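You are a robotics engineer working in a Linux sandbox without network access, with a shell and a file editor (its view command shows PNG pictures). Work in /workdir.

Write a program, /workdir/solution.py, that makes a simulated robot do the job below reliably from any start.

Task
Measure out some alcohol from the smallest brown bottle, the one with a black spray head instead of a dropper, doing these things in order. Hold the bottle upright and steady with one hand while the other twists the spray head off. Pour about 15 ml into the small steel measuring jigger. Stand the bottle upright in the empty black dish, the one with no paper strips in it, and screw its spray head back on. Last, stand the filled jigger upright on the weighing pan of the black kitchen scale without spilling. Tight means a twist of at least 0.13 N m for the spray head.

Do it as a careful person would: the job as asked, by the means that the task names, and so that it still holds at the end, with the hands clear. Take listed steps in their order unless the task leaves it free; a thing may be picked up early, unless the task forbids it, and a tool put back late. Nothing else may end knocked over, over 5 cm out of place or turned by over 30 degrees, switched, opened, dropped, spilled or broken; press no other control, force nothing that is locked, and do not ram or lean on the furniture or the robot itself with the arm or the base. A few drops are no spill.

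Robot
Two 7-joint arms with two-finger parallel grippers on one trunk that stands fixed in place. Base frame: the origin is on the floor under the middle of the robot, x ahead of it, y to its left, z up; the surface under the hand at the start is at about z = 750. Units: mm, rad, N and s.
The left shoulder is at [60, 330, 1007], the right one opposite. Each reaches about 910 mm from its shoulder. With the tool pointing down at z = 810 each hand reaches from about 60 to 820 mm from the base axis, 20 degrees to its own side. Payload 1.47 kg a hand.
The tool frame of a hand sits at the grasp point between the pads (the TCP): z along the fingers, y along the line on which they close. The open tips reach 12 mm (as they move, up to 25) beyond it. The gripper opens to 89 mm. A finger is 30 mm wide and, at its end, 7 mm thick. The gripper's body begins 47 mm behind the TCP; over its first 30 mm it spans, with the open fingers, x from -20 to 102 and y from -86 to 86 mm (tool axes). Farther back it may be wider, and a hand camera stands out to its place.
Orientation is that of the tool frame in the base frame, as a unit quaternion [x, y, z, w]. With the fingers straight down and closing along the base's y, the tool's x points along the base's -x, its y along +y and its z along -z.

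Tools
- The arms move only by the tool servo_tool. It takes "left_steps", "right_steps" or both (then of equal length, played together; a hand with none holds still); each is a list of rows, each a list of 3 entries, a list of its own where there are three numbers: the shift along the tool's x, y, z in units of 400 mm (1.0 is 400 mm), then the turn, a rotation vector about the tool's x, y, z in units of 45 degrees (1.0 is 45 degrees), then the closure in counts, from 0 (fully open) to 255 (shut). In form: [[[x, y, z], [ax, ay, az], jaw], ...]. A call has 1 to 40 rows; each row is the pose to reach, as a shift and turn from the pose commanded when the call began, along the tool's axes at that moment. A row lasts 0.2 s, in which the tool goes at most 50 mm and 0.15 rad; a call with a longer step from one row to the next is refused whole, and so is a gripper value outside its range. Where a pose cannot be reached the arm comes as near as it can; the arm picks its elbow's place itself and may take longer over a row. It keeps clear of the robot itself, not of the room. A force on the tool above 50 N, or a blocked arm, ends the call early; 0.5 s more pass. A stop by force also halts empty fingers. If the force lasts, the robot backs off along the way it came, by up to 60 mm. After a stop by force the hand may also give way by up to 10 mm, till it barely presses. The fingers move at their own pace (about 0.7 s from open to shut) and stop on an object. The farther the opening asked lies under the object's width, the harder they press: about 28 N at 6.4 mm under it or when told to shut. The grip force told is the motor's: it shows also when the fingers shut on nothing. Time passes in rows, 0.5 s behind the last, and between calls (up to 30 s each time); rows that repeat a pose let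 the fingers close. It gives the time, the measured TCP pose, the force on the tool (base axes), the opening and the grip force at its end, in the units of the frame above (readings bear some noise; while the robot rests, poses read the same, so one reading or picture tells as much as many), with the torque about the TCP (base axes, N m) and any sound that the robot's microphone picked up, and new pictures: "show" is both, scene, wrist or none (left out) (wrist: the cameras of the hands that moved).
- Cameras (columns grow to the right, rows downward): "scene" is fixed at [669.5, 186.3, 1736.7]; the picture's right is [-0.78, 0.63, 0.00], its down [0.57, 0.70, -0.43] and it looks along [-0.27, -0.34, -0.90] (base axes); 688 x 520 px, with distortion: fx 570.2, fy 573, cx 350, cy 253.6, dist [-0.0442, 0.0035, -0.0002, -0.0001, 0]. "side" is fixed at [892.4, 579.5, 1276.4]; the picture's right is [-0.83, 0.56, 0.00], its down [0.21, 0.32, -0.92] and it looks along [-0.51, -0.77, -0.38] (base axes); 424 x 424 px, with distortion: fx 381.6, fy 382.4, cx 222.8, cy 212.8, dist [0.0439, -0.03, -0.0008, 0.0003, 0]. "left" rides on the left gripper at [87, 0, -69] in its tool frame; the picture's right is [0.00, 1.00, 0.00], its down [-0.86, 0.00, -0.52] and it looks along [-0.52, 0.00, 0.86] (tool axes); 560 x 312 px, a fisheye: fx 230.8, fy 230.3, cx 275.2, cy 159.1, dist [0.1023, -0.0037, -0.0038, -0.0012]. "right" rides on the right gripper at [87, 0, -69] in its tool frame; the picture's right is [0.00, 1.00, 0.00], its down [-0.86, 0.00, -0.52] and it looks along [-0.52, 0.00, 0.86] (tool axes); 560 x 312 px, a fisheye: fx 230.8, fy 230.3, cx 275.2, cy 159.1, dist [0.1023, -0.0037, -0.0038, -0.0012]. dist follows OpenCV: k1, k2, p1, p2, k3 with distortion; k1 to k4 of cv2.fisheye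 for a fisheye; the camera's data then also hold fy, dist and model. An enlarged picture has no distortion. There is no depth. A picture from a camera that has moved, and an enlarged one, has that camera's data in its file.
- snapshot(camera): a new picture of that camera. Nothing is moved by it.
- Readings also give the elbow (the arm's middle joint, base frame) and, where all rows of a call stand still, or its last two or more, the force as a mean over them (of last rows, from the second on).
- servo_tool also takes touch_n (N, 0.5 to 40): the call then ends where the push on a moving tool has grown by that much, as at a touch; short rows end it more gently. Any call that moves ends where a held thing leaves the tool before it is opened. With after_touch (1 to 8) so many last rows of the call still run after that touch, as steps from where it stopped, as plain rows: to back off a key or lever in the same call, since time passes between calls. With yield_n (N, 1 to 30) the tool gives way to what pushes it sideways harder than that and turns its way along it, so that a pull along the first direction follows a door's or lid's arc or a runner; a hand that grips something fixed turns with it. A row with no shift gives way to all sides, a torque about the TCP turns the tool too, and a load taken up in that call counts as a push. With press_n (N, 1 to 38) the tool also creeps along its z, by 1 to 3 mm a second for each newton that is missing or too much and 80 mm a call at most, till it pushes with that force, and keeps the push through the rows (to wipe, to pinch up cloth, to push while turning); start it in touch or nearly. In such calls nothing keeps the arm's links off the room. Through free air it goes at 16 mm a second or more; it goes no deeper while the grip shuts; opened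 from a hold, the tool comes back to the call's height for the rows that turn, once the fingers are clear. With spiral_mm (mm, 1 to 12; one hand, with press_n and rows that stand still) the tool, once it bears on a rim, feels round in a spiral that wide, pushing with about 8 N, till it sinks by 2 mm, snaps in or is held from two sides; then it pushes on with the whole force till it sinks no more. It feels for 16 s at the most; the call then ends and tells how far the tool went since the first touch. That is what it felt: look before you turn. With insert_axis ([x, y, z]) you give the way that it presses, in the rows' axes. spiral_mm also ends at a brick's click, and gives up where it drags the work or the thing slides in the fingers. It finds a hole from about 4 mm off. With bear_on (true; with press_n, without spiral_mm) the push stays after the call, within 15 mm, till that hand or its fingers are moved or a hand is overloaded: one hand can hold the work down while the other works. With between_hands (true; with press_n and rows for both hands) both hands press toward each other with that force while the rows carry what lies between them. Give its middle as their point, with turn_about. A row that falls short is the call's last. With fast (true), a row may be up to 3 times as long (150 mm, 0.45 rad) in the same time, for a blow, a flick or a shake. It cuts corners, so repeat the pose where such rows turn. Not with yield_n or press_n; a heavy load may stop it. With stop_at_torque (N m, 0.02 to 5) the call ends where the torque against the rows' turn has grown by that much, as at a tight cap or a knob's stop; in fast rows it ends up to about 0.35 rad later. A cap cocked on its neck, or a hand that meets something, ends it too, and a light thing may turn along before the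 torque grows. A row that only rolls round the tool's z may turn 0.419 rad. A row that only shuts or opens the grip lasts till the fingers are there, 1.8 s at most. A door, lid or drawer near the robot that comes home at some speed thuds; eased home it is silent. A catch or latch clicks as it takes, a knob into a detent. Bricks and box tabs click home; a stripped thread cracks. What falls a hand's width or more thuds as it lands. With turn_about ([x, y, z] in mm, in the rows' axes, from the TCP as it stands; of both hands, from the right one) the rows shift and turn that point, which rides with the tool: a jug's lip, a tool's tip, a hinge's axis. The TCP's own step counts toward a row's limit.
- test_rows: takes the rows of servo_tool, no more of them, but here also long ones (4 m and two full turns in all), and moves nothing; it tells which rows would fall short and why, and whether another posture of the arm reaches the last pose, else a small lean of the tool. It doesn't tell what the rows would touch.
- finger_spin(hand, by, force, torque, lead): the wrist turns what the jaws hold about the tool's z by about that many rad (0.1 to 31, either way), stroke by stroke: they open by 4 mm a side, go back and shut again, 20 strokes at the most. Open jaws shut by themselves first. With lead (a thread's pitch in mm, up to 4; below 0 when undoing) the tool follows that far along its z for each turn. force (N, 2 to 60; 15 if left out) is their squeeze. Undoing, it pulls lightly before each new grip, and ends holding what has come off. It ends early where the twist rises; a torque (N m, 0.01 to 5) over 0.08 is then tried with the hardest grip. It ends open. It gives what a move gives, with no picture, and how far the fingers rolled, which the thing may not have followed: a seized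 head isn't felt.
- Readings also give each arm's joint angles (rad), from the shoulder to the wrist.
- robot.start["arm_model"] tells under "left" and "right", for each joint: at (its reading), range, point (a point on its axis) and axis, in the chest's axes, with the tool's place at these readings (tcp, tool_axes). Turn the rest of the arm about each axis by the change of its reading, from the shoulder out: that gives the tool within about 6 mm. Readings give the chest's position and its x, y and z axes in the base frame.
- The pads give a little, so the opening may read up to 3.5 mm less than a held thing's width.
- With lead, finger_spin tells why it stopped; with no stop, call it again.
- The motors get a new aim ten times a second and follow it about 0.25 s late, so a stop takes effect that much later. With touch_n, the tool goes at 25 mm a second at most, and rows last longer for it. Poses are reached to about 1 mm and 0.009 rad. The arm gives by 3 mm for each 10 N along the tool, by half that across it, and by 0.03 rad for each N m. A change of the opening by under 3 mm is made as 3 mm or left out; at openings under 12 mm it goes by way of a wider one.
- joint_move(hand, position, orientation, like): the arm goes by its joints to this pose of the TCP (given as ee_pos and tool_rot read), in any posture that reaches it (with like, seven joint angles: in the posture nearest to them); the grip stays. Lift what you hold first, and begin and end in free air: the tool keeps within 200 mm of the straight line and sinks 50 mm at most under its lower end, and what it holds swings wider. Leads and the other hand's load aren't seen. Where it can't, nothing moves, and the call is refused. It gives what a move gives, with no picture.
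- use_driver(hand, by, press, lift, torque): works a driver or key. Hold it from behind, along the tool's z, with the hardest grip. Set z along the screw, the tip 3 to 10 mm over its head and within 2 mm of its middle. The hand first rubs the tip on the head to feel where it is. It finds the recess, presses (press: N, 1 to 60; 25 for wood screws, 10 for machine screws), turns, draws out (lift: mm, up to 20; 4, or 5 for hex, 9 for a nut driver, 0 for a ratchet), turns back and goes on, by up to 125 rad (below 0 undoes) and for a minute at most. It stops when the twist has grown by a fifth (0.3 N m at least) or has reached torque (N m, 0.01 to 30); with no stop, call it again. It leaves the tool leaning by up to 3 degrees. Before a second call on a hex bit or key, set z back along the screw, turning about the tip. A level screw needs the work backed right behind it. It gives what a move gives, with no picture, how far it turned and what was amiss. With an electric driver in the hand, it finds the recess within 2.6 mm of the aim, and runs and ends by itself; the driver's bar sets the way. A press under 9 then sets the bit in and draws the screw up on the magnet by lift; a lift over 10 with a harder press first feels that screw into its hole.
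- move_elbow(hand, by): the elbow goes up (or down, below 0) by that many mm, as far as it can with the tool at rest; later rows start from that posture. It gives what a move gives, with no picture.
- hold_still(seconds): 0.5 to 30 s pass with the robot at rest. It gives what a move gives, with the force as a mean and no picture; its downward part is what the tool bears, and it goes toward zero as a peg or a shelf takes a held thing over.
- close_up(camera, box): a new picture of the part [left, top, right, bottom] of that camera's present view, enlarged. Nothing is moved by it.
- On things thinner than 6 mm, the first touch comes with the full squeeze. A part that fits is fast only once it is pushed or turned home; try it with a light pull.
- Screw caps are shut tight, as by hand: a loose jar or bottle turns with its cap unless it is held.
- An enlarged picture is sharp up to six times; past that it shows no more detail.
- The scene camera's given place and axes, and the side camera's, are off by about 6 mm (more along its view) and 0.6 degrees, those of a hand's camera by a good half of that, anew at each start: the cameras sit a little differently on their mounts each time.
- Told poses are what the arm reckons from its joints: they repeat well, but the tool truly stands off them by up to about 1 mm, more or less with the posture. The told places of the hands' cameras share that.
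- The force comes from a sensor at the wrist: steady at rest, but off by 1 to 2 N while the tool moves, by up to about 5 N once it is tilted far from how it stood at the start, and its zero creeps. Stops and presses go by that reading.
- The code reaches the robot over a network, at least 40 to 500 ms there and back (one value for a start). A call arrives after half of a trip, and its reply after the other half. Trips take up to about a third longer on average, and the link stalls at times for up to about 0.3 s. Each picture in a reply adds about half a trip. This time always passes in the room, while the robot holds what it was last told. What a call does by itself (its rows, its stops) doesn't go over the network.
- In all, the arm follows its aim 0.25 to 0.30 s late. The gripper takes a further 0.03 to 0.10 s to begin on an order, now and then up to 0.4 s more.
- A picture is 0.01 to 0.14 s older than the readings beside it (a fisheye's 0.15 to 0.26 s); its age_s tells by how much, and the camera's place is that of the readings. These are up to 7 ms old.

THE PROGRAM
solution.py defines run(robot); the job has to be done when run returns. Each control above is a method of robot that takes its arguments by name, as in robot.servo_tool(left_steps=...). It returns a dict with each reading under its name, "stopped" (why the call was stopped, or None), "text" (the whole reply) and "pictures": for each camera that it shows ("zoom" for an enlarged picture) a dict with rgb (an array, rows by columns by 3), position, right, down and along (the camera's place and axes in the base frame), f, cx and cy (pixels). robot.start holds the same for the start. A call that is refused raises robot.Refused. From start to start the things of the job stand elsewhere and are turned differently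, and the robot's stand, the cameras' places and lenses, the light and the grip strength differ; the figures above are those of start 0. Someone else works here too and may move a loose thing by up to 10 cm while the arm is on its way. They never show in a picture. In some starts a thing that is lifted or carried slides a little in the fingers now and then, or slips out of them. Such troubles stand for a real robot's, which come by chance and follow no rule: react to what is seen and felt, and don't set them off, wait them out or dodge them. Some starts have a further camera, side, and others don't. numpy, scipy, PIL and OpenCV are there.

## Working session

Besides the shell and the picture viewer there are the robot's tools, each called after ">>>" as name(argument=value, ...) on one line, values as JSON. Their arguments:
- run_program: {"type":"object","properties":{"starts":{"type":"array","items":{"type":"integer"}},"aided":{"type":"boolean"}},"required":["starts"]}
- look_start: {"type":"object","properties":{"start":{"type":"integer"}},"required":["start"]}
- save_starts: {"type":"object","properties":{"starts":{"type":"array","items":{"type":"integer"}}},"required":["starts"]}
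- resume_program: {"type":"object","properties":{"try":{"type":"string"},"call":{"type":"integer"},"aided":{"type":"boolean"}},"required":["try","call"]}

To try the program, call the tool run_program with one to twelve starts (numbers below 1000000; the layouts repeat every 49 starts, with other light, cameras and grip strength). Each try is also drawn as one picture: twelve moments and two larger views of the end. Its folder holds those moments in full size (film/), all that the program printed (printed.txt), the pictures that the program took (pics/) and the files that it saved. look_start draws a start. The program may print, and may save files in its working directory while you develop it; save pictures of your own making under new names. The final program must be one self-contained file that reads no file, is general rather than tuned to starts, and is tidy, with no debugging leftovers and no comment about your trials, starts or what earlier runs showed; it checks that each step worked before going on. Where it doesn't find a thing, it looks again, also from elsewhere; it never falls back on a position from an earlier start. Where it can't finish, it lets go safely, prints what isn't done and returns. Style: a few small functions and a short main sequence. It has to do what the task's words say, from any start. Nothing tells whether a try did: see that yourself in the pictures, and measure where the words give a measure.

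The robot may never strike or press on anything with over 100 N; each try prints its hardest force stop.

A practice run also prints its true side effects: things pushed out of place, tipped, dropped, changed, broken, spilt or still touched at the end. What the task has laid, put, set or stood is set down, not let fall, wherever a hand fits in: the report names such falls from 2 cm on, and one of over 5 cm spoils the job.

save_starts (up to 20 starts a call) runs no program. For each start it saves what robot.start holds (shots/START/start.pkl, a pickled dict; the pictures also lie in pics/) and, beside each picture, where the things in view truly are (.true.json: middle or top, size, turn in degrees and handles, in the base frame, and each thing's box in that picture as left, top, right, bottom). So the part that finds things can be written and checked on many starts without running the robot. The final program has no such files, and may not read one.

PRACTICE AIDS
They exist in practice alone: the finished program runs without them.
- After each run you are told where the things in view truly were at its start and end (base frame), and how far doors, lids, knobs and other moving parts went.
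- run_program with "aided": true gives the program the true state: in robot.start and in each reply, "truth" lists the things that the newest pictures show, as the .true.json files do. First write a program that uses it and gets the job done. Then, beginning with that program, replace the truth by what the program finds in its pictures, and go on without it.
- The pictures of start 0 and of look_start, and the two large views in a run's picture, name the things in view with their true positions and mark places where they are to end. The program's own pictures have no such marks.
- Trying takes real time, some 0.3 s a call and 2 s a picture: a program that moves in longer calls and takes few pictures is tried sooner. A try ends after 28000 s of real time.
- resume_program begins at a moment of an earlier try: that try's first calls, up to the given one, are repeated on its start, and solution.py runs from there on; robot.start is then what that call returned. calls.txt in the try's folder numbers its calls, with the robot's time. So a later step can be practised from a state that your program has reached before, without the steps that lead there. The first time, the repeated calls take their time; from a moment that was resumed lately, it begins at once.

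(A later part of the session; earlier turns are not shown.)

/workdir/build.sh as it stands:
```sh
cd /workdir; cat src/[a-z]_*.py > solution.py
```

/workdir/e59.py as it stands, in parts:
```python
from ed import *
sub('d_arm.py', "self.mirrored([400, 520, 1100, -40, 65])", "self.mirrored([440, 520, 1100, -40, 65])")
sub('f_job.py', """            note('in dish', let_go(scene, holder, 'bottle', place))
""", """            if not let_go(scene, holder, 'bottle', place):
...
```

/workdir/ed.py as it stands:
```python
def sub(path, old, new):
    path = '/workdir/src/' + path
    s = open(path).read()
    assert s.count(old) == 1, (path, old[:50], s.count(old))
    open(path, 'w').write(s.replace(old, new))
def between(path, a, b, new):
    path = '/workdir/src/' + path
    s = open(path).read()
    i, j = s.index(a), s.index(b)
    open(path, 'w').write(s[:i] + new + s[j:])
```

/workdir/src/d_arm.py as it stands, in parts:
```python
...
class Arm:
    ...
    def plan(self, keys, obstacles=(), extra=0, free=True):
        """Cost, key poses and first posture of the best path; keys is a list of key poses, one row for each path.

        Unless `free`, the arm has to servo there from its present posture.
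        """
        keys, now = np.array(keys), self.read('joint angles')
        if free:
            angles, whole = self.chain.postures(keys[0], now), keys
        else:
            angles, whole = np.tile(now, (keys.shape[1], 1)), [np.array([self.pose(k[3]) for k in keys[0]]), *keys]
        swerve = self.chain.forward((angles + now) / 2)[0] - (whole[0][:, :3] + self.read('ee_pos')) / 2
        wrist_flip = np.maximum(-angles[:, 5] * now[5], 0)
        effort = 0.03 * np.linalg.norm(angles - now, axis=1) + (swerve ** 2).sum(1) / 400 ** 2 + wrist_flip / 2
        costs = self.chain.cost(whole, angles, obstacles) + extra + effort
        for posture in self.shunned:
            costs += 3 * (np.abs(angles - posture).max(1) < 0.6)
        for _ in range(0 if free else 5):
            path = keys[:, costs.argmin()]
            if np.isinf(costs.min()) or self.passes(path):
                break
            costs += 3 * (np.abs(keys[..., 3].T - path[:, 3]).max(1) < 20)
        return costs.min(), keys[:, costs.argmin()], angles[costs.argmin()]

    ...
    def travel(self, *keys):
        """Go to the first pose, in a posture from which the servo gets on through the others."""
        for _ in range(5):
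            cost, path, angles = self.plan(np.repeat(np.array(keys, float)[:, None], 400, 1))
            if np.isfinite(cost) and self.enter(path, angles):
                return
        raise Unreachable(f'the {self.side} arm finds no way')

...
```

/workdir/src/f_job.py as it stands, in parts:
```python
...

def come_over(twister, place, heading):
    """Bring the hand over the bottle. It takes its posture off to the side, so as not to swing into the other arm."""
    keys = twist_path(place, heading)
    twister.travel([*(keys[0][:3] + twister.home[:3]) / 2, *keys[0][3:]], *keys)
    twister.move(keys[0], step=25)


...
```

```bash
cd /workdir && cp solution_076.py solution.py; python ev.py 84; grep -c refused runs/084*/log.txt | sed 's/.*start//; s/.log.txt//' | xargs
```

```text
157 | 41:LOSS 48:search fallen bottle 48:search bottle slid(0.91,-0.3) final 14.54 | pour 78 [9.7, 11.0, 12.7, 14.2] turned 361.96
158 | slid(0.89,-1.4) final 14.17 | pour 78 [9.3, 10.7, 12.7, 14.2] turned 361.50
159 | slid(0.88,0.3) final 15.29 | pour 79 [11.0, 12.0, 12.7, 15.3] turned 362.25
160 | slid(0.86,-0.3) final 15.29 | pour 79 [11.3, 11.7, 13.4, 14.5] turned 364.42
161 | slid(0.92,-1.4) 161:LOSS 161:heard FAILED the right hand lost what it held | pour 80 [11.0, 11.7, 14.5, 15.7] turned 
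162 | slid(0.92,-1.7) final 15.67 | pour 79 [10.3, 12.0, 13.4, 15.3] turned 362.17
163 | 93:LOSS 100:search fallen bottle 100:search bottle slid(0.84,1.6) final 16.06 | pour 80 [11.3, 11.3, 14.2, 15.3] turned 362.14
164 | slid(0.90,-1.0) final 15.29 | pour 79 [10.3, 11.7, 13.4, 14.9] turned 362.21
165 | slid(0.87,-1.7) final 14.17 | pour 78 [9.3, 10.7, 12.7, 13.8] turned 362.19
166 | slid(0.87,-0.7) final 15.29 | pour 79 [11.3, 12.0, 13.4, 14.9] turned 425.59
167 | slid(0.88,1.3) final 16.06 | pour 79 [12.7, 13.4, 14.5, 14.9] turned 362.63
168 | slid(0.89,-1.7) final 14.54 | pour 78 [9.3, 10.7, 12.7, 14.2] turned 361.92
157:0 158:5 159:2 160:6 161:9 162:0 163:0 164:0 165:0 166:6 167:0 168:0
```

View /workdir/v/d.png

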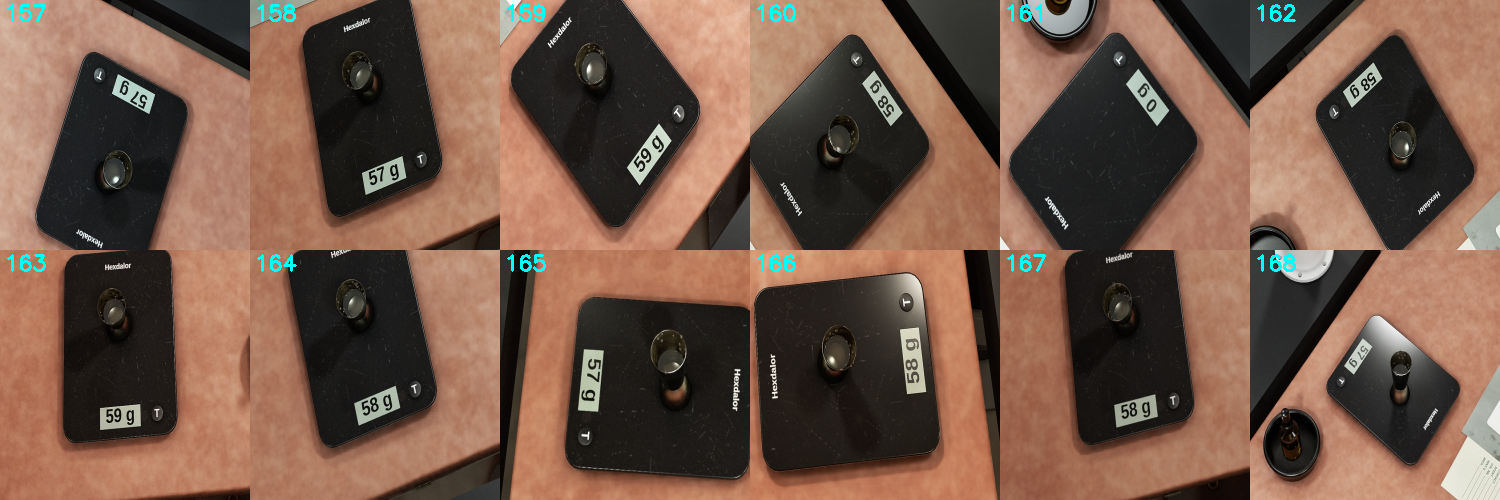

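```bash
cd /workdir && awk '/^# neck/{f=1} f' runs/084_start161/log.txt | sed 's/F \[.*\] Tz [-0-9.]* //; s/it found no way there; nothing moved//' | cut -c1-210 | head -42
```

```text
# neck bottle 0.86 [297.1  15.8 755.    0. ] [297.6  16.8 755.    0. ] | true [298, 17, 755, 0, -31] v44
# refused joint_move [ 368.5 -252.1 1049. ] [-1.9  0.8  2.5  2.3 -0.4  1.5  0.1] 
# refused joint_move [ 718.8 -397.6 1155.4] [-1.4  0.5  1.4  1.8 -1.6  0.1  0.9] 
155 246.8 r joint [ 648.  -415.9 1122.    31.5   26.9] w 22.1 q [-1.1  0.4  0.7  1.6 -2.1 -0.7  1.3]   head[682, -402, 1073, 64, -15]
# refused joint_move [ 718.8 -397.6 1155.4] [-1.4  0.5  1.4  1.8 -1.6  0.1  0.9] 
# refused joint_move [ 368.5 -252.1 1049. ] [ 0.3 -0.6 -0.1  2.3 -0.   1.4 -0.3] 
# refused joint_move [ 678.6 -371.5 1191.5] [-0.4 -0.1  0.3  2.  -1.1  0.3  0.5] 
156 248.5 r joint [ 715.7 -371.7 1176.    12.    22.6] w 22.1 q [-0.7  0.1  0.5  1.8 -1.6 -0.2  0.9]   head[755, -373, 1137, 71, -8]
# refused joint_move [ 678.6 -371.5 1191.5] [-0.4 -0.1  0.3  2.  -1.1  0.3  0.5] 
# refused joint_move [ 368.5 -252.1 1049. ] [ 0.9 -0.7 -0.5  2.3 -0.3  1.4 -0.1] 
# refused joint_move [ 619.6 -342.5 1209.2] [ 0.1 -0.3 -0.   2.  -1.   0.6  0.4] 
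157 250.1 r joint [ 693.2 -348.5 1212.9   -0.5   24.6] w 22.1 q [-0.3 -0.1  0.2  1.9 -1.3  0.2  0.7]   head[731, -361, 1174, 71, -3]
158 251.4 r joint [ 619.2 -343.1 1209.    -2.5   38.4] w 22.1 q [ 0.1 -0.3  0.   2.  -1.   0.6  0.4]   head[650, -361, 1157, 60, -14]
159 253.1 r joint [ 367.8 -252.  1049.3   36.1   90.1] w 22.1 q [ 0.9 -0.6 -0.5  2.3 -0.3  1.4 -0.1]   head[367, -253, 966, 1, -1]
160 None r test_ every row is in reach
161 255.0 r servo [ 332.4 -111.9 1022.5   35.9   90.1] w 0.0 q [ 1.  -0.5 -0.3  2.3 -0.1  1.3  0.2] stopped in row 7 (right hand): the held thing left the tool; the comma heard  head[349, -82, 760, 139, -40]
# FAILED the right hand lost what it held
162 257.8 r joint [ 440.5 -518.8 1100.    40.2   65.2] w 0.0 q [ 0.7 -0.7 -1.   2.  -0.3  1.3 -0.9]   head[340, -114, 745, 95, -29]
163 258.7 l servo [291.   12.2 796.8  36.   15. ] w 36.8 q [ 1.2  0.7  0.3  2.1 -1.1  1.7  2.8] stopped in row 2 (left hand): the force on the tool changed by as much 
164 259.9 l servo [291.   12.2 796.8  35.9  15. ] w 60.0 q [ 1.2  0.7  0.3  2.1 -1.1  1.7  2.8]  
165 263.5 l servo [ 235.8  -27.1 1010.3   36.    15. ] w 60.0 q [ 1.3  0.3  0.4  1.9 -1.   2.   2.5]  
166 264.9 l servo [ 235.8  -27.2 1010.    36.    15. ] w 88.8 q [ 1.3  0.3  0.4  1.9 -1.   2.   2.5]  
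167 269.8 l joint [ 439.8  520.1 1100.3  -40.    64.9] w 88.8 q [ 0.5 -0.5 -0.9  2.  -0.   1.2 -1.1]  
```

```bash
cd /workdir && for s in 161 158 160 166; do echo == $s; grep -E "refused| joint |^# neck" runs/084_start$s/log.txt | sed 's/F \[.*\] Tz [-0-9.]* //; s/it found no way there; nothing moved//; s/\]  .*/]/; s/  */ /g; s/joint_move//' | cut -c1-100 | awk '/neck/{n=1} (s==161&&!n&&$3=="r")||(s!=161&&n&&k++<10)' s=$s; done
```

```text
== 161
2 8.6 r joint [ 449.8 -190.1 1099.5 -0.2 75.2] w 88.8 q [ 0.8 -0.4 -0.3 2.1 -0.3 1.2 0.6]
8 16.7 r joint [ 539.8 -190.1 1030.2 -0.3 34.7] w 88.8 q [ 1. -0.4 -0.7 2.5 -1.6 0.5 1.6]
14 27.4 r joint [ 677.3 130.6 1008.1 36.4 30. ] w 88.8 q [ 0.2 0.7 0.5 1.5 -1.5 0.1 1.2]
33 69.4 r joint [ 441. -519.2 1099. 40. 65.1] w 88.8 q [-0.9 0.3 0.3 1.4 -2.8 -1.4 1.7]
61 119.5 r joint [ 446.9 -345.3 1046. -32.4 90.3] w 88.8 q [ 0.4 0.2 -0.6 1.6 -3. -1.4 -2.8]
92 182.1 r joint [ 488. -344.8 1031.8 -176.6 94.4] w 22.1 q [-0.1 0.3 -0.1 1.5 -2.9 -1.4 -0.3]
93 185.2 r joint [ 440.1 -519.6 1100. 40. 65. ] w 22.1 q [-0.9 0.3 0.3 1.4 -2.8 -1.4 1.7]
== 158
# neck bottle 0.75 [ 278.2 -243.9 755. 0. ] [ 278.4 -244.8 755. 0. ] | true [278, -245, 755, 0, -99]
# refused  [ 359.1 -382. 1049. ] [ 1.5 0.3 -2. 1.9 -2.8 -1.4 -1.7] 
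150 287.2 r joint [ 651. -556.1 1167.5 146.7 156.3] w 22.0 q [ 0.7 -0. -1.2 2. -1.3 -0.1 -1.5]
# refused  [ 359.1 -382. 1049. ] [ 1.5 0.3 -2. 1.9 -2.8 -1.4 -1.7] 
# refused  [ 586.6 -373.4 1068.9] [ 1.1 0.1 -1.6 1.9 -2.1 -0.7 -1.6] 
# refused  [ 359.1 -382. 1049. ] [-1.6 -0.3 1.1 1.9 -2.9 -1.4 -1.6] 
# refused  [ 564.3 -368.2 1168.3] [-0.5 -0.2 -0. 1.9 -2.1 -0.7 -1.6] 
151 290.5 r joint [ 631. -452.3 1193.8 175.2 161.4] w 22.0 q [ 0.1 -0.1 -0.6 2. -1.7 -0.4 -1.5]
152 292.4 r joint [ 564.1 -368. 1168.4 -158.7 150.1] w 22.0 q [-0.4 -0.1 -0. 1.9 -2.1 -0.7 -1.6]
153 294.9 r joint [ 358.9 -382.2 1048.6 -114. 89.8] w 22.0 q [-1.5 -0.2 1.1 1.9 -2.9 -1.4 -1.6]
== 160
# neck bottle 0.59 [ 319. -255.5 755. 0. ] [ 319.2 -255.6 755. 0. ] | true [319, -257, 755, 0, -87] 
# refused  [ 379.6 -387.8 1049. ] [ 1.2 0.4 -1.8 1.8 -2.7 -1.4 -2. ] 
153 281.3 r joint [ 607. -595.9 1305.1 136.1 172.4] w 22.1 q [ 1.5 0.4 -2.2 1.9 -1. 0. -1.9]
# refused  [ 379.6 -387.8 1049. ] [ 1.2 0.4 -1.8 1.8 -2.7 -1.4 -2. ] 
# refused  [ 611.8 -401.7 1156.6] [ 1.4 0.4 -2. 1.9 -1.9 -0.7 -1.9] 
# refused  [ 379.6 -387.8 1049. ] [ 1.7 -0.6 -1.2 1.9 2.5 -1.5 -0.8] 
# refused  [ 610.6 -605.6 1338.5] [ 1.6 -0.1 -1.7 1.9 0.8 -0.8 -1.3] 
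154 284.5 r joint [ 661.8 -525.5 1362.2 173.2 -165.6] w 22.1 q [ 1.4 0.1 -1.9 1.9 -0.2 -0.4 -1.5]
155 286.9 r joint [ 610.2 -605.3 1338.8 -42.3 -9.8] w 22.1 q [ 1.6 -0.1 -1.7 1.9 0.8 -0.8 -1.3]
# refused  [ 379.6 -387.8 1049. ] [ 1.7 -0.6 -1.2 1.9 2.5 -1.5 -0.8] 
== 166
# neck bottle 0.78 [ 254.4 -188. 755. 0. ] [ 253.2 -189. 755. 0. ] | true [253, -189, 755, 0, -124] 
# refused  [ 347.2 -354. 1049. ] [-1.5 -0.4 1.1 2. -2.8 -1.4 -1.4] 
152 261.6 r joint [ 599.6 -661.9 1184.8 129.4 153.8] w 21.5 q [ 0.1 -0. -0.8 2. -1.1 0. -1.5]
# refused  [ 347.2 -354. 1049. ] [-1.5 -0.4 1.1 2. -2.8 -1.4 -1.4] 
# refused  [ 559.6 -396.8 1216.8] [-0.7 -0.2 0.1 2. -1.9 -0.7 -1.5] 
# refused  [ 347.2 -354. 1049. ] [ 2. 0.2 -2.3 2. -3. -1.3 -1.2] 
# refused  [ 593.7 -370.4 1073.4] [ 1.1 0.1 -1.5 2. -2. -0.7 -1.3] 
153 264.0 r joint [ 644.4 -508.4 1143.4 162.2 156.4] w 21.5 q [ 0.2 0. -0.7 2. -1.5 -0.3 -1.5]
154 265.9 r joint [ 593.8 -370.9 1073.2 -168.9 142.5] w 21.5 q [ 1.1 0.1 -1.5 2. -2.1 -0.6 -1.3]
# refused  [ 347.2 -354. 1049. ] [ 2. 0.2 -2.3 2. -3. -1.3 -1.2] 
```

```bash
cd /workdir && python - <<'E'
from ed import *
sub('d_arm.py','''        wrist_flip = np.maximum(-angles[:, 5] * now[5], 0)
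        effort = 0.03 * np.linalg.norm(angles - now, axis=1) + (swerve ** 2).sum(1) / 400 ** 2 + wrist_flip / 2
''','''        wrist_flip = np.maximum(-angles[:, 5], 0)
        effort = 0.03 * np.linalg.norm(angles - now, axis=1) + (swerve ** 2).sum(1) / 400 ** 2 + wrist_flip
''')
sub('d_arm.py','[:, None], 400, 1))','[:, None], 1200, 1))')
sub('f_job.py','''            come_over(twister, place, heading)
        except Unreachable:  # the bottle has to be held from another side
''','''            come_over(twister, place, heading)
        except Slipped:
            continue
        except Unreachable:  # the bottle has to be held from another side
''')
E
sed -n '/^def step_aside/,/^def weigh/p' src/f_job.py
```

```text
def step_aside(scene, holder, place):
    """Leave the open bottle standing by itself, and get both hands out of the way."""
    scene.other(holder).park()
    let_go(scene, holder, 'bottle', place)
    holder.park()
    scene.places['bottle'] = place


def step_in(scene, holder, place, shunned):
    """Take hold of the bottle again, if it can be from none of the shunned headings."""
    heading, cost = scatter(holder.bearing(place), 90, 7, 800)
    for other in shunned:
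        cost += 3 * (np.abs(heading - other) < 25)
    for _ in range(5):
        least, path, angles = holder.plan(approach('bottle', place, heading), scene.obstacles('bottle'),
                                          cost + scene.clutter(place, heading))
        if np.isfinite(least) and holder.enter(path, angles):
            holder.move(path[1])
            return steady(holder, place)
    raise Failed('cannot get back to the bottle')


def screw_on(twister, place, heading):
    """Put the head on the neck unless it is there, and screw it down. Tells whether it was found, and got tight."""
    held = tight = False
    with suppress(Slipped):
        if twister.loaded():
            held = thread_tube(twister, 'twist', place, heading + STROKE) < 15 and twister.holds('twist')
    held = held or grip_head(twister, place, heading + STROKE, 3)
    with suppress(Slipped):
        tight = held and seat_collar(twister, place, heading + STROKE) and tighten(twister, place, heading)
    twister.grip(45)
    twister.move(grasp('twist', place, twister.pose()[3], 150))
    twister.grip(90)
    twister.park()
    return held, tight


def close_bottle(scene, holder):
    """Screw the spray head back on the bottle and leave that standing. A head that has dropped is fetched."""
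    steady(holder, scene.places['bottle'])
    twister, place, shunned = scene.other(holder), find_neck(holder, scene.places['bottle']), []
    for _ in range(5):
        heading = holder.pose()[3]
        try:
            come_over(twister, place, heading)
        except Slipped:
            continue
        except Unreachable:  # the bottle has to be held from another side
            shunned.append(heading)
            step_aside(scene, holder, place)
            step_in(scene, holder, place, shunned)
            continue
        found, tight = screw_on(twister, place, heading)
        if tight:
            if not let_go(scene, holder, 'bottle', place):
                print('The shut bottle was let go in the dish, but is not seen standing there.')
            return
        if not found:
            step_aside(scene, holder, place)
            scene.search(twister, 'head', twister.read('lost_at'))
            carry(scene, 'head', place)
            twister.park()
            step_in(scene, holder, place, shunned)
        else:
            steady(holder, place)
    raise Failed('the spray head does not get tight')


def weigh(scene):
```

```bash
cd /workdir; sh build.sh
```

```text
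(no output)
```

>>> run_program(starts=[161,158,160,166,94,145,146,169,170,171,172,173], aided=true)

```text
start 161: the program ran to its end; ended at 390 s after 231 calls; force stops 0; side effects: none; picture: runs/085_start161/film.png
truly, at the start (base frame, mm): spray bottle middle [725.0, -94.0, 790.0], turned -50.0 degrees; jigger middle [721.0, 164.0, 793.0], turned 90.0 degrees; empty dish middle [297.0, 16.0, 765.0], turned 1.0 degrees; kitchen scale pan top [388.0, 180.0, 768.0], turned -90.0 degrees; kitchen scale middle [370.0, 180.0, 759.0], turned -90.0 degrees; kitchen scale tare button middle [284.0, 125.0, 769.0], slid to -0.0 (shut 0.0, open 2.0); spray button middle [725.0, -94.0, 854.0], slid to -0.0 (shut 0.0, open 4.0); spray head middle [725.0, -94.0, 801.0], turned -50.0 degrees; candle jar middle [689.0, -351.0, 798.0], turned -20.0 degrees; scent strip middle [733.0, -249.0, 783.0], turned -120.0 degrees
truly, at the end (base frame, mm): spray bottle middle [295.0, 16.0, 795.0], turned 56.0 degrees; jigger middle [385.0, 175.0, 811.0], turned 100.0 degrees; empty dish middle [297.0, 16.0, 765.0], turned 1.0 degrees; kitchen scale pan top [388.0, 180.0, 768.0], turned -90.0 degrees; used glove middle [591.0, 448.0, 764.0]; scent menu middle [620.0, 447.0, 751.0], turned -88.0 degrees; metal sheet middle [629.0, -438.0, 751.0], turned -93.0 degrees; ink pad middle [560.0, 725.0, 758.0], turned -90.0 degrees; metal sheet middle [633.0, 374.0, 750.0], turned -89.0 degrees; paper straw middle [611.0, 329.0, 756.0], turned 177.0 degrees; candle jar middle [689.0, -351.0, 798.0], turned -20.0 degrees; scent menu middle [640.0, 320.0, 751.0], turned -91.0 degrees; instruction card middle [635.0, 313.0, 752.0], turned -90.0 degrees
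truly, parts that move: kitchen scale tare button slides from 0 (shut) to 2 (open) mm: -0 at the start, -0 to -0 on the way, -0 at the end; spray button slides from 0 (shut) to 4 (open) mm: -0 at the start, -0 to -0 on the way, -0 at the end

start 158: the program ran to its end; ended at 436 s after 218 calls; force stops 0; side effects: none; picture: runs/085_start158/film.png
truly, at the start (base frame, mm): spray bottle middle [725.0, -94.0, 790.0], turned -50.0 degrees; jigger middle [723.0, 147.0, 793.0], turned -90.0 degrees; empty dish middle [279.0, -245.0, 765.0], turned 168.0 degrees; kitchen scale pan top [388.0, 180.0, 768.0], turned -90.0 degrees; kitchen scale middle [370.0, 180.0, 759.0], turned -90.0 degrees; kitchen scale tare button middle [284.0, 125.0, 769.0], slid to -0.0 (shut 0.0, open 2.0); record card middle [598.0, 164.0, 751.0], turned -88.0 degrees; spray button middle [725.0, -94.0, 854.0], slid to -0.0 (shut 0.0, open 4.0)
truly, at the end (base frame, mm): spray bottle middle [277.0, -246.0, 795.0], turned -95.0 degrees; jigger middle [387.0, 175.0, 811.0], turned -110.0 degrees; empty dish middle [279.0, -245.0, 765.0], turned 168.0 degrees; kitchen scale pan top [388.0, 180.0, 768.0], turned -90.0 degrees; used glove middle [591.0, 448.0, 764.0]; spray button middle [277.0, -246.0, 859.0], slid to -0.0 (shut 0.0, open 4.0); scent menu middle [620.0, 447.0, 751.0], turned -88.0 degrees; metal sheet middle [629.0, -438.0, 751.0], turned -93.0 degrees; ink pad middle [560.0, 725.0, 758.0], turned -90.0 degrees; spray head middle [277.0, -246.0, 806.0], turned -33.0 degrees; metal sheet middle [633.0, 374.0, 750.0], turned -89.0 degrees; paper straw middle [611.0, 329.0, 756.0], turned 177.0 degrees; candle jar middle [689.0, -351.0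, 798.0], turned -20.0 degrees; scent menu middle [640.0, 320.0, 751.0], turned -91.0 degrees; instruction card middle [635.0, 313.0, 752.0], turned -90.0 degrees
truly, parts that move: kitchen scale tare button slides from 0 (shut) to 2 (open) mm: -0 at the start, -0 to -0 on the way, -0 at the end; spray button slides from 0 (shut) to 4 (open) mm: -0 at the start, -0 to -0 on the way, -0 at the end

start 160: the program ran to its end; ended at 428 s after 221 calls; force stops 0; side effects: none; picture: runs/085_start160/film.png
truly, at the start (base frame, mm): spray bottle middle [725.0, -144.0, 790.0], turned -50.0 degrees; jigger middle [720.0, 130.0, 793.0], turned -117.0 degrees; empty dish middle [318.0, -256.0, 765.0], turned -110.0 degrees; kitchen scale pan top [388.0, 130.0, 768.0], turned -90.0 degrees; kitchen scale middle [370.0, 130.0, 759.0], turned -90.0 degrees; kitchen scale tare button middle [284.0, 75.0, 769.0], slid to -0.0 (shut 0.0, open 2.0); record card middle [598.0, 114.0, 751.0], turned -88.0 degrees; paper straw middle [611.0, 279.0, 756.0], turned 177.0 degrees
truly, at the end (base frame, mm): spray bottle middle [317.0, -257.0, 795.0], turned -69.0 degrees; jigger middle [385.0, 126.0, 811.0], turned -91.0 degrees; empty dish middle [318.0, -256.0, 765.0], turned -110.0 degrees; kitchen scale pan top [388.0, 130.0, 768.0], turned -90.0 degrees; spray button middle [317.0, -257.0, 859.0], slid to -0.0 (shut 0.0, open 4.0); used glove middle [591.0, 398.0, 764.0]; ink pad middle [560.0, 675.0, 758.0], turned -90.0 degrees; spray head middle [317.0, -257.0, 806.0], turned -9.0 degrees; metal sheet middle [629.0, -488.0, 751.0], turned -93.0 degrees; scent menu middle [620.0, 397.0, 751.0], turned -88.0 degrees; candle jar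 middle [689.0, -401.0, 798.0], turned -20.0 degrees; rubber stamp middle [495.0, 785.0, 789.0], turned -90.0 degrees; metal sheet middle [633.0, 324.0, 750.0], turned -89.0 degrees; fork middle [712.0, 552.0, 757.0], turned 150.0 degrees
truly, parts that move: kitchen scale tare button slides from 0 (shut) to 2 (open) mm: -0 at the start, -0 to -0 on the way, -0 at the end; spray button slides from 0 (shut) to 4 (open) mm: -0 at the start, -0 to -0 on the way, -0 at the end

start 166: the program ran to its end; ended at 401 s after 213 calls; force stops 0; side effects: none; picture: runs/085_start166/film.png
truly, at the start (base frame, mm): spray bottle middle [725.0, -44.0, 790.0], turned -50.0 degrees; jigger middle [755.0, 65.0, 793.0], turned -2.0 degrees; empty dish middle [253.0, -188.0, 765.0], turned -37.0 degrees; kitchen scale pan top [388.0, 230.0, 768.0], turned -90.0 degrees; kitchen scale tare button middle [284.0, 175.0, 769.0], slid to -0.0 (shut 0.0, open 2.0); kitchen scale middle [370.0, 230.0, 759.0], turned -90.0 degrees; record card middle [598.0, 214.0, 751.0], turned -88.0 degrees
truly, at the end (base frame, mm): spray bottle middle [254.0, -187.0, 795.0], turned -116.0 degrees; jigger middle [384.0, 227.0, 811.0], turned 5.0 degrees; empty dish middle [253.0, -188.0, 765.0], turned -37.0 degrees; kitchen scale pan top [388.0, 230.0, 768.0], turned -90.0 degrees; used glove middle [591.0, 498.0, 764.0]; scent menu middle [620.0, 497.0, 751.0], turned -88.0 degrees; paper straw middle [611.0, 379.0, 756.0], turned 177.0 degrees; metal sheet middle [633.0, 424.0, 750.0], turned -89.0 degrees; metal sheet middle [629.0, -388.0, 751.0], turned -93.0 degrees; instruction card middle [635.0, 363.0, 752.0], turned -90.0 degrees; scent menu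 middle [640.0, 370.0, 751.0], turned -91.0 degrees; ink pad middle [560.0, 775.0, 758.0], turned -90.0 degrees
truly, parts that move: kitchen scale tare button slides from 0 (shut) to 2 (open) mm: -0 at the start, -0 to -0 on the way, -0 at the end; spray button slides from 0 (shut) to 4 (open) mm: -0 at the start, -0 to -0 on the way, -0 at the end

start 94: the program ran to its end; ended at 555 s after 298 calls; force stops 0; side effects: none; picture: runs/085_start94/film.png
truly, at the start (base frame, mm): spray bottle middle [725.0, -144.0, 790.0], turned -50.0 degrees; jigger middle [711.0, 132.0, 793.0], turned -115.0 degrees; empty dish middle [300.0, -84.0, 765.0], turned 112.0 degrees; kitchen scale pan top [388.0, 130.0, 768.0], turned -90.0 degrees; kitchen scale middle [370.0, 130.0, 759.0], turned -90.0 degrees; kitchen scale tare button middle [284.0, 75.0, 769.0], slid to -0.0 (shut 0.0, open 2.0); record card middle [598.0, 114.0, 751.0], turned -88.0 degrees
truly, at the end (base frame, mm): spray bottle middle [301.0, -83.0, 795.0], turned 36.0 degrees; jigger middle [385.0, 129.0, 811.0], turned -49.0 degrees; empty dish middle [300.0, -84.0, 765.0], turned 112.0 degrees; kitchen scale pan top [388.0, 130.0, 768.0], turned -90.0 degrees; used glove middle [591.0, 398.0, 764.0]; ink pad middle [560.0, 675.0, 758.0], turned -90.0 degrees; metal sheet middle [629.0, -488.0, 751.0], turned -93.0 degrees; scent menu middle [620.0, 397.0, 751.0], turned -88.0 degrees; candle jar middle [689.0, -401.0, 798.0], turned -20.0 degrees; rubber stamp middle [495.0, 785.0, 789.0], turned -90.0 degrees; metal sheet middle [633.0, 324.0, 750.0], turned -89.0 degrees; fork middle [712.0, 551.0, 757.0], turned 150.0 degrees
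truly, parts that move: kitchen scale tare button slides from 0 (shut) to 2 (open) mm: -0 at the start, -0 to -0 on the way, -0 at the end; spray button slides from 0 (shut) to 4 (open) mm: -0 at the start, -0 to -0 on the way, -0 at the end

start 145: the program ran to its end; ended at 403 s after 217 calls; force stops 0; side effects: none; picture: runs/085_start145/film.png
truly, at the start (base frame, mm): spray bottle middle [725.0, -144.0, 790.0], turned -50.0 degrees; jigger middle [703.0, 129.0, 793.0], turned 117.0 degrees; empty dish middle [256.0, -157.0, 765.0], turned 19.0 degrees; kitchen scale pan top [388.0, 130.0, 768.0], turned -90.0 degrees; kitchen scale middle [370.0, 130.0, 759.0], turned -90.0 degrees; kitchen scale tare button middle [284.0, 75.0, 769.0], slid to -0.0 (shut 0.0, open 2.0); record card middle [598.0, 114.0, 751.0], turned -88.0 degrees; paper straw middle [611.0, 279.0, 756.0], turned 177.0 degrees; instruction card middle [635.0, 263.0, 752.0], turned -90.0 degrees; scent menu middle [640.0, 270.0, 751.0], turned -91.0 degrees; metal sheet middle [633.0, 324.0, 750.0], turned -89.0 degrees; used glove middle [591.0, 398.0, 764.0]; scent menu middle [620.0, 397.0, 751.0], turned -88.0 degrees; scent strip middle [732.0, 241.0, 752.0], turned 95.0 degrees
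truly, at the end (base frame, mm): spray bottle middle [255.0, -156.0, 795.0], turned -91.0 degrees; jigger middle [388.0, 128.0, 811.0], turned 156.0 degrees; empty dish middle [256.0, -157.0, 765.0], turned 19.0 degrees; kitchen scale pan top [388.0, 130.0, 768.0], turned -90.0 degrees; used glove middle [591.0, 398.0, 764.0]; ink pad middle [560.0, 675.0, 758.0], turned -90.0 degrees; metal sheet middle [629.0, -488.0, 751.0], turned -93.0 degrees; scent menu middle [620.0, 397.0, 751.0], turned -88.0 degrees; candle jar middle [689.0, -401.0, 798.0], turned -20.0 degrees; rubber stamp middle [495.0, 785.0, 789.0], turned -90.0 degrees; metal sheet middle [633.0, 324.0, 750.0], turned -89.0 degrees; fork middle [712.0, 551.0, 757.0], turned 150.0 degrees
truly, parts that move: kitchen scale tare button slides from 0 (shut) to 2 (open) mm: -0 at the start, -0 to -0 on the way, -0 at the end; spray button slides from 0 (shut) to 4 (open) mm: -0 at the start, -0 to -0 on the way, -0 at the end

start 146: the program ran to its end; ended at 423 s after 212 calls; force stops 0; side effects: none; picture: runs/085_start146/film.png
truly, at the start (base frame, mm): spray bottle middle [725.0, -144.0, 790.0], turned -50.0 degrees; jigger middle [701.0, 116.0, 793.0], turned 154.0 degrees; empty dish middle [332.0, -99.0, 765.0], turned -115.0 degrees; kitchen scale pan top [388.0, 130.0, 768.0], turned -90.0 degrees; spray button middle [725.0, -144.0, 854.0], slid to -0.0 (shut 0.0, open 4.0); spray head middle [725.0, -144.0, 801.0], turned -50.0 degrees; kitchen scale middle [370.0, 130.0, 759.0], turned -90.0 degrees; kitchen scale tare button middle [284.0, 75.0, 769.0], slid to -0.0 (shut 0.0, open 2.0); scent strip middle [733.0, -299.0, 783.0], turned -120.0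 degrees; candle jar middle [689.0, -401.0, 798.0], turned -20.0 degrees
truly, at the end (base frame, mm): spray bottle middle [335.0, -98.0, 795.0], turned -45.0 degrees; jigger middle [387.0, 124.0, 811.0], turned -142.0 degrees; empty dish middle [332.0, -99.0, 765.0], turned -115.0 degrees; kitchen scale pan top [388.0, 130.0, 768.0], turned -90.0 degrees; used glove middle [591.0, 398.0, 764.0]; ink pad middle [560.0, 675.0, 758.0], turned -90.0 degrees; metal sheet middle [629.0, -488.0, 751.0], turned -93.0 degrees; scent menu middle [620.0, 397.0, 751.0], turned -88.0 degrees; candle jar middle [689.0, -401.0, 798.0], turned -20.0 degrees; rubber stamp middle [495.0, 785.0, 789.0], turned -90.0 degrees; metal sheet middle [633.0, 324.0, 750.0], turned -89.0 degrees; fork middle [712.0, 552.0, 757.0], turned 150.0 degrees
truly, parts that move: spray button slides from 0 (shut) to 4 (open) mm: -0 at the start, -0 to -0 on the way, -0 at the end; kitchen scale tare button slides from 0 (shut) to 2 (open) mm: -0 at the start, -0 to -0 on the way, -0 at the end

start 169: the program ran to its end; ended at 584 s after 303 calls; force stops 0; side effects: none; picture: runs/085_start169/film.png
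truly, at the start (base frame, mm): spray bottle middle [725.0, -94.0, 790.0], turned -50.0 degrees; jigger middle [748.0, 3.0, 793.0], turned 15.0 degrees; empty dish middle [367.0, -5.0, 765.0], turned 166.0 degrees; kitchen scale pan top [388.0, 180.0, 768.0], turned -90.0 degrees; kitchen scale tare button middle [284.0, 125.0, 769.0], slid to -0.0 (shut 0.0, open 2.0); kitchen scale middle [370.0, 180.0, 759.0], turned -90.0 degrees; spray button middle [725.0, -94.0, 854.0], slid to -0.0 (shut 0.0, open 4.0); spray head middle [725.0, -94.0, 801.0], turned -50.0 degrees
truly, at the end (base frame, mm): spray bottle middle [368.0, -7.0, 795.0], turned 30.0 degrees; jigger middle [386.0, 178.0, 811.0], turned 132.0 degrees; empty dish middle [367.0, -5.0, 765.0], turned 166.0 degrees; kitchen scale pan top [388.0, 180.0, 768.0], turned -90.0 degrees; used glove middle [591.0, 448.0, 764.0]; scent menu middle [620.0, 447.0, 751.0], turned -88.0 degrees; metal sheet middle [629.0, -438.0, 751.0], turned -93.0 degrees; ink pad middle [560.0, 725.0, 758.0], turned -90.0 degrees; metal sheet middle [633.0, 374.0, 750.0], turned -89.0 degrees; paper straw middle [611.0, 329.0, 756.0], turned 177.0 degrees; candle jar middle [689.0, -351.0, 798.0], turned -20.0 degrees; scent menu middle [640.0, 320.0, 751.0], turned -91.0 degrees; instruction card middle [635.0, 313.0, 752.0], turned -90.0 degrees
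truly, parts that move: kitchen scale tare button slides from 0 (shut) to 2 (open) mm: -0 at the start, -0 to -0 on the way, -0 at the end; spray button slides from 0 (shut) to 4 (open) mm: -0 at the start, -0 to -0 on the way, -0 at the end

start 170: the program ran to its end; ended at 447 s after 214 calls; force stops 0; side effects: none; picture: runs/085_start170/film.png
truly, at the start (base frame, mm): spray bottle middle [775.0, -94.0, 790.0], turned -50.0 degrees; jigger middle [802.0, 19.0, 793.0], turned 175.0 degrees; empty dish middle [499.0, -121.0, 765.0], turned -147.0 degrees; kitchen scale pan top [438.0, 180.0, 768.0], turned -90.0 degrees; kitchen scale tare button middle [334.0, 125.0, 769.0], slid to -0.0 (shut 0.0, open 2.0); kitchen scale middle [420.0, 180.0, 759.0], turned -90.0 degrees
truly, at the end (base frame, mm): spray bottle middle [499.0, -122.0, 795.0], turned -55.0 degrees; jigger middle [431.0, 181.0, 811.0], turned -151.0 degrees; empty dish middle [499.0, -121.0, 765.0], turned -147.0 degrees; kitchen scale pan top [438.0, 180.0, 768.0], turned -90.0 degrees; used glove middle [641.0, 448.0, 764.0]; scent menu middle [670.0, 447.0, 751.0], turned -88.0 degrees; ink pad middle [610.0, 725.0, 758.0], turned -90.0 degrees; metal sheet middle [679.0, -438.0, 751.0], turned -93.0 degrees
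truly, parts that move: kitchen scale tare button slides from 0 (shut) to 2 (open) mm: -0 at the start, -0 to -0 on the way, -0 at the end; spray button slides from 0 (shut) to 4 (open) mm: -0 at the start, -0 to -0 on the way, -0 at the end

start 171: the program ran to its end; ended at 514 s after 253 calls; force stops 0; side effects: none; picture: runs/085_start171/film.png
truly, at the start (base frame, mm): spray bottle middle [775.0, -144.0, 790.0], turned -50.0 degrees; jigger middle [773.0, 97.0, 793.0], turned -90.0 degrees; empty dish middle [448.0, -267.0, 765.0], turned 43.0 degrees; kitchen scale pan top [438.0, 130.0, 768.0], turned -90.0 degrees; kitchen scale tare button middle [334.0, 75.0, 769.0], slid to -0.0 (shut 0.0, open 2.0); kitchen scale middle [420.0, 130.0, 759.0], turned -90.0 degrees; spray button middle [775.0, -144.0, 854.0], slid to -0.0 (shut 0.0, open 4.0); record card middle [648.0, 114.0, 751.0], turned -88.0 degrees
truly, at the end (base frame, mm): spray bottle middle [446.0, -268.0, 795.0], turned -79.0 degrees; jigger middle [429.0, 129.0, 811.0], turned -49.0 degrees; empty dish middle [448.0, -267.0, 765.0], turned 43.0 degrees; kitchen scale pan top [438.0, 130.0, 768.0], turned -90.0 degrees; spray button middle [446.0, -268.0, 859.0], slid to -0.0 (shut 0.0, open 4.0); spray head middle [446.0, -268.0, 806.0], turned -20.0 degrees; ink pad middle [610.0, 675.0, 758.0], turned -90.0 degrees; used glove middle [641.0, 398.0, 764.0]; metal sheet middle [679.0, -488.0, 751.0], turned -93.0 degrees; rubber stamp middle [545.0, 785.0, 789.0], turned -90.0 degrees; scent menu middle [670.0, 397.0, 751.0], turned -88.0 degrees; candle jar middle [739.0, -401.0, 798.0], turned -20.0 degrees
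truly, parts that move: kitchen scale tare button slides from 0 (shut) to 2 (open) mm: -0 at the start, -0 to -0 on the way, -0 at the end; spray button slides from 0 (shut) to 4 (open) mm: -0 at the start, -0 to -0 on the way, -0 at the end

start 172: the program ran to its end; ended at 436 s after 216 calls; force stops 0; side effects: none; picture: runs/085_start172/film.png
truly, at the start (base frame, mm): spray bottle middle [725.0, -194.0, 790.0], turned -50.0 degrees; jigger middle [723.0, 47.0, 793.0], turned -90.0 degrees; empty dish middle [365.0, -298.0, 765.0], turned -88.0 degrees; kitchen scale pan top [388.0, 80.0, 768.0], turned -90.0 degrees; kitchen scale middle [370.0, 80.0, 759.0], turned -90.0 degrees; kitchen scale tare button middle [284.0, 25.0, 769.0], slid to -0.0 (shut 0.0, open 2.0); record card middle [598.0, 64.0, 751.0], turned -88.0 degrees; paper straw middle [611.0, 229.0, 756.0], turned 177.0 degrees; instruction card middle [635.0, 213.0, 752.0], turned -90.0 degrees; scent menu middle [640.0, 220.0, 751.0], turned -91.0 degrees; used glove middle [591.0, 348.0, 764.0]; metal sheet middle [633.0, 274.0, 750.0], turned -89.0 degrees
truly, at the end (base frame, mm): spray bottle middle [363.0, -300.0, 795.0], turned -62.0 degrees; jigger middle [388.0, 75.0, 811.0], turned -48.0 degrees; empty dish middle [365.0, -298.0, 765.0], turned -88.0 degrees; kitchen scale pan top [388.0, 80.0, 768.0], turned -90.0 degrees; spray button middle [363.0, -300.0, 859.0], slid to -0.0 (shut 0.0, open 4.0); spray head middle [363.0, -300.0, 806.0], turned -2.0 degrees; ink pad middle [560.0, 625.0, 758.0], turned -90.0 degrees; rubber stamp middle [495.0, 735.0, 789.0], turned -90.0 degrees; metal sheet middle [629.0, -538.0, 751.0], turned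 -93.0 degrees; candle jar middle [689.0, -451.0, 798.0], turned -20.0 degrees; used glove middle [591.0, 348.0, 764.0]; scent menu middle [620.0, 347.0, 751.0], turned -88.0 degrees; dial middle [520.0, 825.0, 798.0], turned to 0.0 degrees (shut 0.0, open 355.0); fork middle [712.0, 501.0, 757.0], turned 150.0 degrees; gift card middle [610.0, 745.0, 750.0], turned -86.0 degrees
truly, parts that move: kitchen scale tare button slides from 0 (shut) to 2 (open) mm: -0 at the start, -0 to -0 on the way, -0 at the end; spray button slides from 0 (shut) to 4 (open) mm: -0 at the start, -0 to -0 on the way, -0 at the end; dial turns from 0 (shut) to 355 (open) degrees: 0 at the start, 0 to 0 on the way, 0 at the end

start 173: the program ran to its end; ended at 413 s after 219 calls; force stops 0; side effects: none; picture: runs/085_start173/film.png
truly, at the start (base frame, mm): spray bottle middle [725.0, -144.0, 790.0], turned -50.0 degrees; jigger middle [714.0, 127.0, 793.0], turned 90.0 degrees; empty dish middle [342.0, -396.0, 765.0], turned -116.0 degrees; kitchen scale pan top [388.0, 130.0, 768.0], turned -90.0 degrees; kitchen scale middle [370.0, 130.0, 759.0], turned -90.0 degrees; kitchen scale tare button middle [284.0, 75.0, 769.0], slid to -0.0 (shut 0.0, open 2.0); record card middle [598.0, 114.0, 751.0], turned -88.0 degrees; paper straw middle [611.0, 279.0, 756.0], turned 177.0 degrees; instruction card middle [635.0, 263.0, 752.0], turned -90.0 degrees; spray button middle [725.0, -144.0, 854.0], slid to -0.0 (shut 0.0, open 4.0); scent menu middle [640.0, 270.0, 751.0], turned -91.0 degrees; metal sheet middle [633.0, 324.0, 750.0], turned -89.0 degrees; spray head middle [725.0, -144.0, 801.0], turned -50.0 degrees; used glove middle [591.0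, 398.0, 764.0]; scent menu middle [620.0, 397.0, 751.0], turned -88.0 degrees; paper straw middle [695.0, 16.0, 754.0], turned -92.0 degrees
truly, at the end (base frame, mm): spray bottle middle [339.0, -395.0, 795.0], turned -122.0 degrees; jigger middle [384.0, 129.0, 811.0], turned 75.0 degrees; empty dish middle [342.0, -396.0, 765.0], turned -116.0 degrees; kitchen scale pan top [388.0, 130.0, 768.0], turned -90.0 degrees; spray button middle [339.0, -395.0, 859.0], slid to -0.0 (shut 0.0, open 4.0); spray head middle [339.0, -395.0, 806.0], turned -61.0 degrees; used glove middle [591.0, 398.0, 764.0]; ink pad middle [560.0, 675.0, 758.0], turned -90.0 degrees; metal sheet middle [629.0, -488.0, 751.0], turned -93.0 degrees; scent menu middle [620.0, 397.0, 751.0], turned -88.0 degrees; candle jar middle [689.0, -401.0, 798.0], turned -20.0 degrees; rubber stamp middle [495.0, 785.0, 789.0], turned -90.0 degrees; metal sheet middle [633.0, 324.0, 750.0], turned -89.0 degrees; fork middle [712.0, 551.0, 757.0], turned 150.0 degrees
truly, parts that move: kitchen scale tare button slides from 0 (shut) to 2 (open) mm: -0 at the start, -0 to -0 on the way, -0 at the end; spray button slides from 0 (shut) to 4 (open) mm: -0 at the start, -0 to -0 on the way, -0 at the end
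```

```bash
cd /workdir && cp solution_076.py solution.py; python ev.py 85; grep -c refused runs/085*/log.txt | sed 's/.*start//; s/.log.txt//' | xargs
```

```text
94 | slid(0.92,-1.6) 153:LOSS 153:heard 188:search fallen head final 14.17 | pour 78 [9.7, 11.3, 12.4, 13.8] turned 573.38
145 | slid(0.89,-0.3) final 16.06 | pour 79 [10.7, 12.0, 13.8, 15.3] turned 361.76
146 | slid(0.89,-0.3) final 14.92 | pour 79 [10.3, 12.0, 13.4, 14.9] turned 362.16
158 | slid(0.89,-0.3) final 14.17 | pour 78 [9.0, 10.3, 12.4, 13.8] turned 362.19
160 | slid(0.82,1.0) final 14.92 | pour 79 [9.7, 12.0, 13.1, 14.9] turned 363.28
161 | 22:LOSS 22:heard 29:search fallen jigger 29:search jigger slid(0.91,-1.0) final 14.17 | pour 78 [9.0, 10.7, 12.7, 14.2] turned 361.41
166 | slid(0.88,0.3) final 14.17 | pour 75 [9.7, 11.3, 12.4, 14.5] turned 361.76
169 | 24:LOSS 24:heard 31:search fallen jigger 31:search jigger 36:search fallen jigger 36:search jigger 40:search fallen jigger 40:search jigger 47:search fallen jigger 47:search jigger 52:search fallen jigger 52:search jigger 87:search fallen jigger 87:search jigger slid(0.87,1.0) final 15.67 | pour 79 [10.0, 12.0, 14.2, 15.3] turned 493.27
170 | slid(0.91,-1.3) final 14.17 | pour 78 [10.7, 12.0, 13.1, 14.5] turned 362.19
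171 | 26:LOSS 26:heard 33:search fallen jigger 33:search jigger slid(0.90,-0.7) final 13.44 | pour 78 [9.3, 10.3, 12.4, 13.8] turned 362.19
172 | slid(0.83,-1.6) final 15.29 | pour 79 [12.7, 13.4, 14.2, 14.9] turned 363.33
173 | slid(0.85,0.0) final 15.29 | pour 79 [11.3, 11.0, 13.8, 14.9] turned 362.71
145:2 146:0 158:5 160:6 161:2 166:5 169:3 170:3 171:0 172:0 173:6 94:11
```

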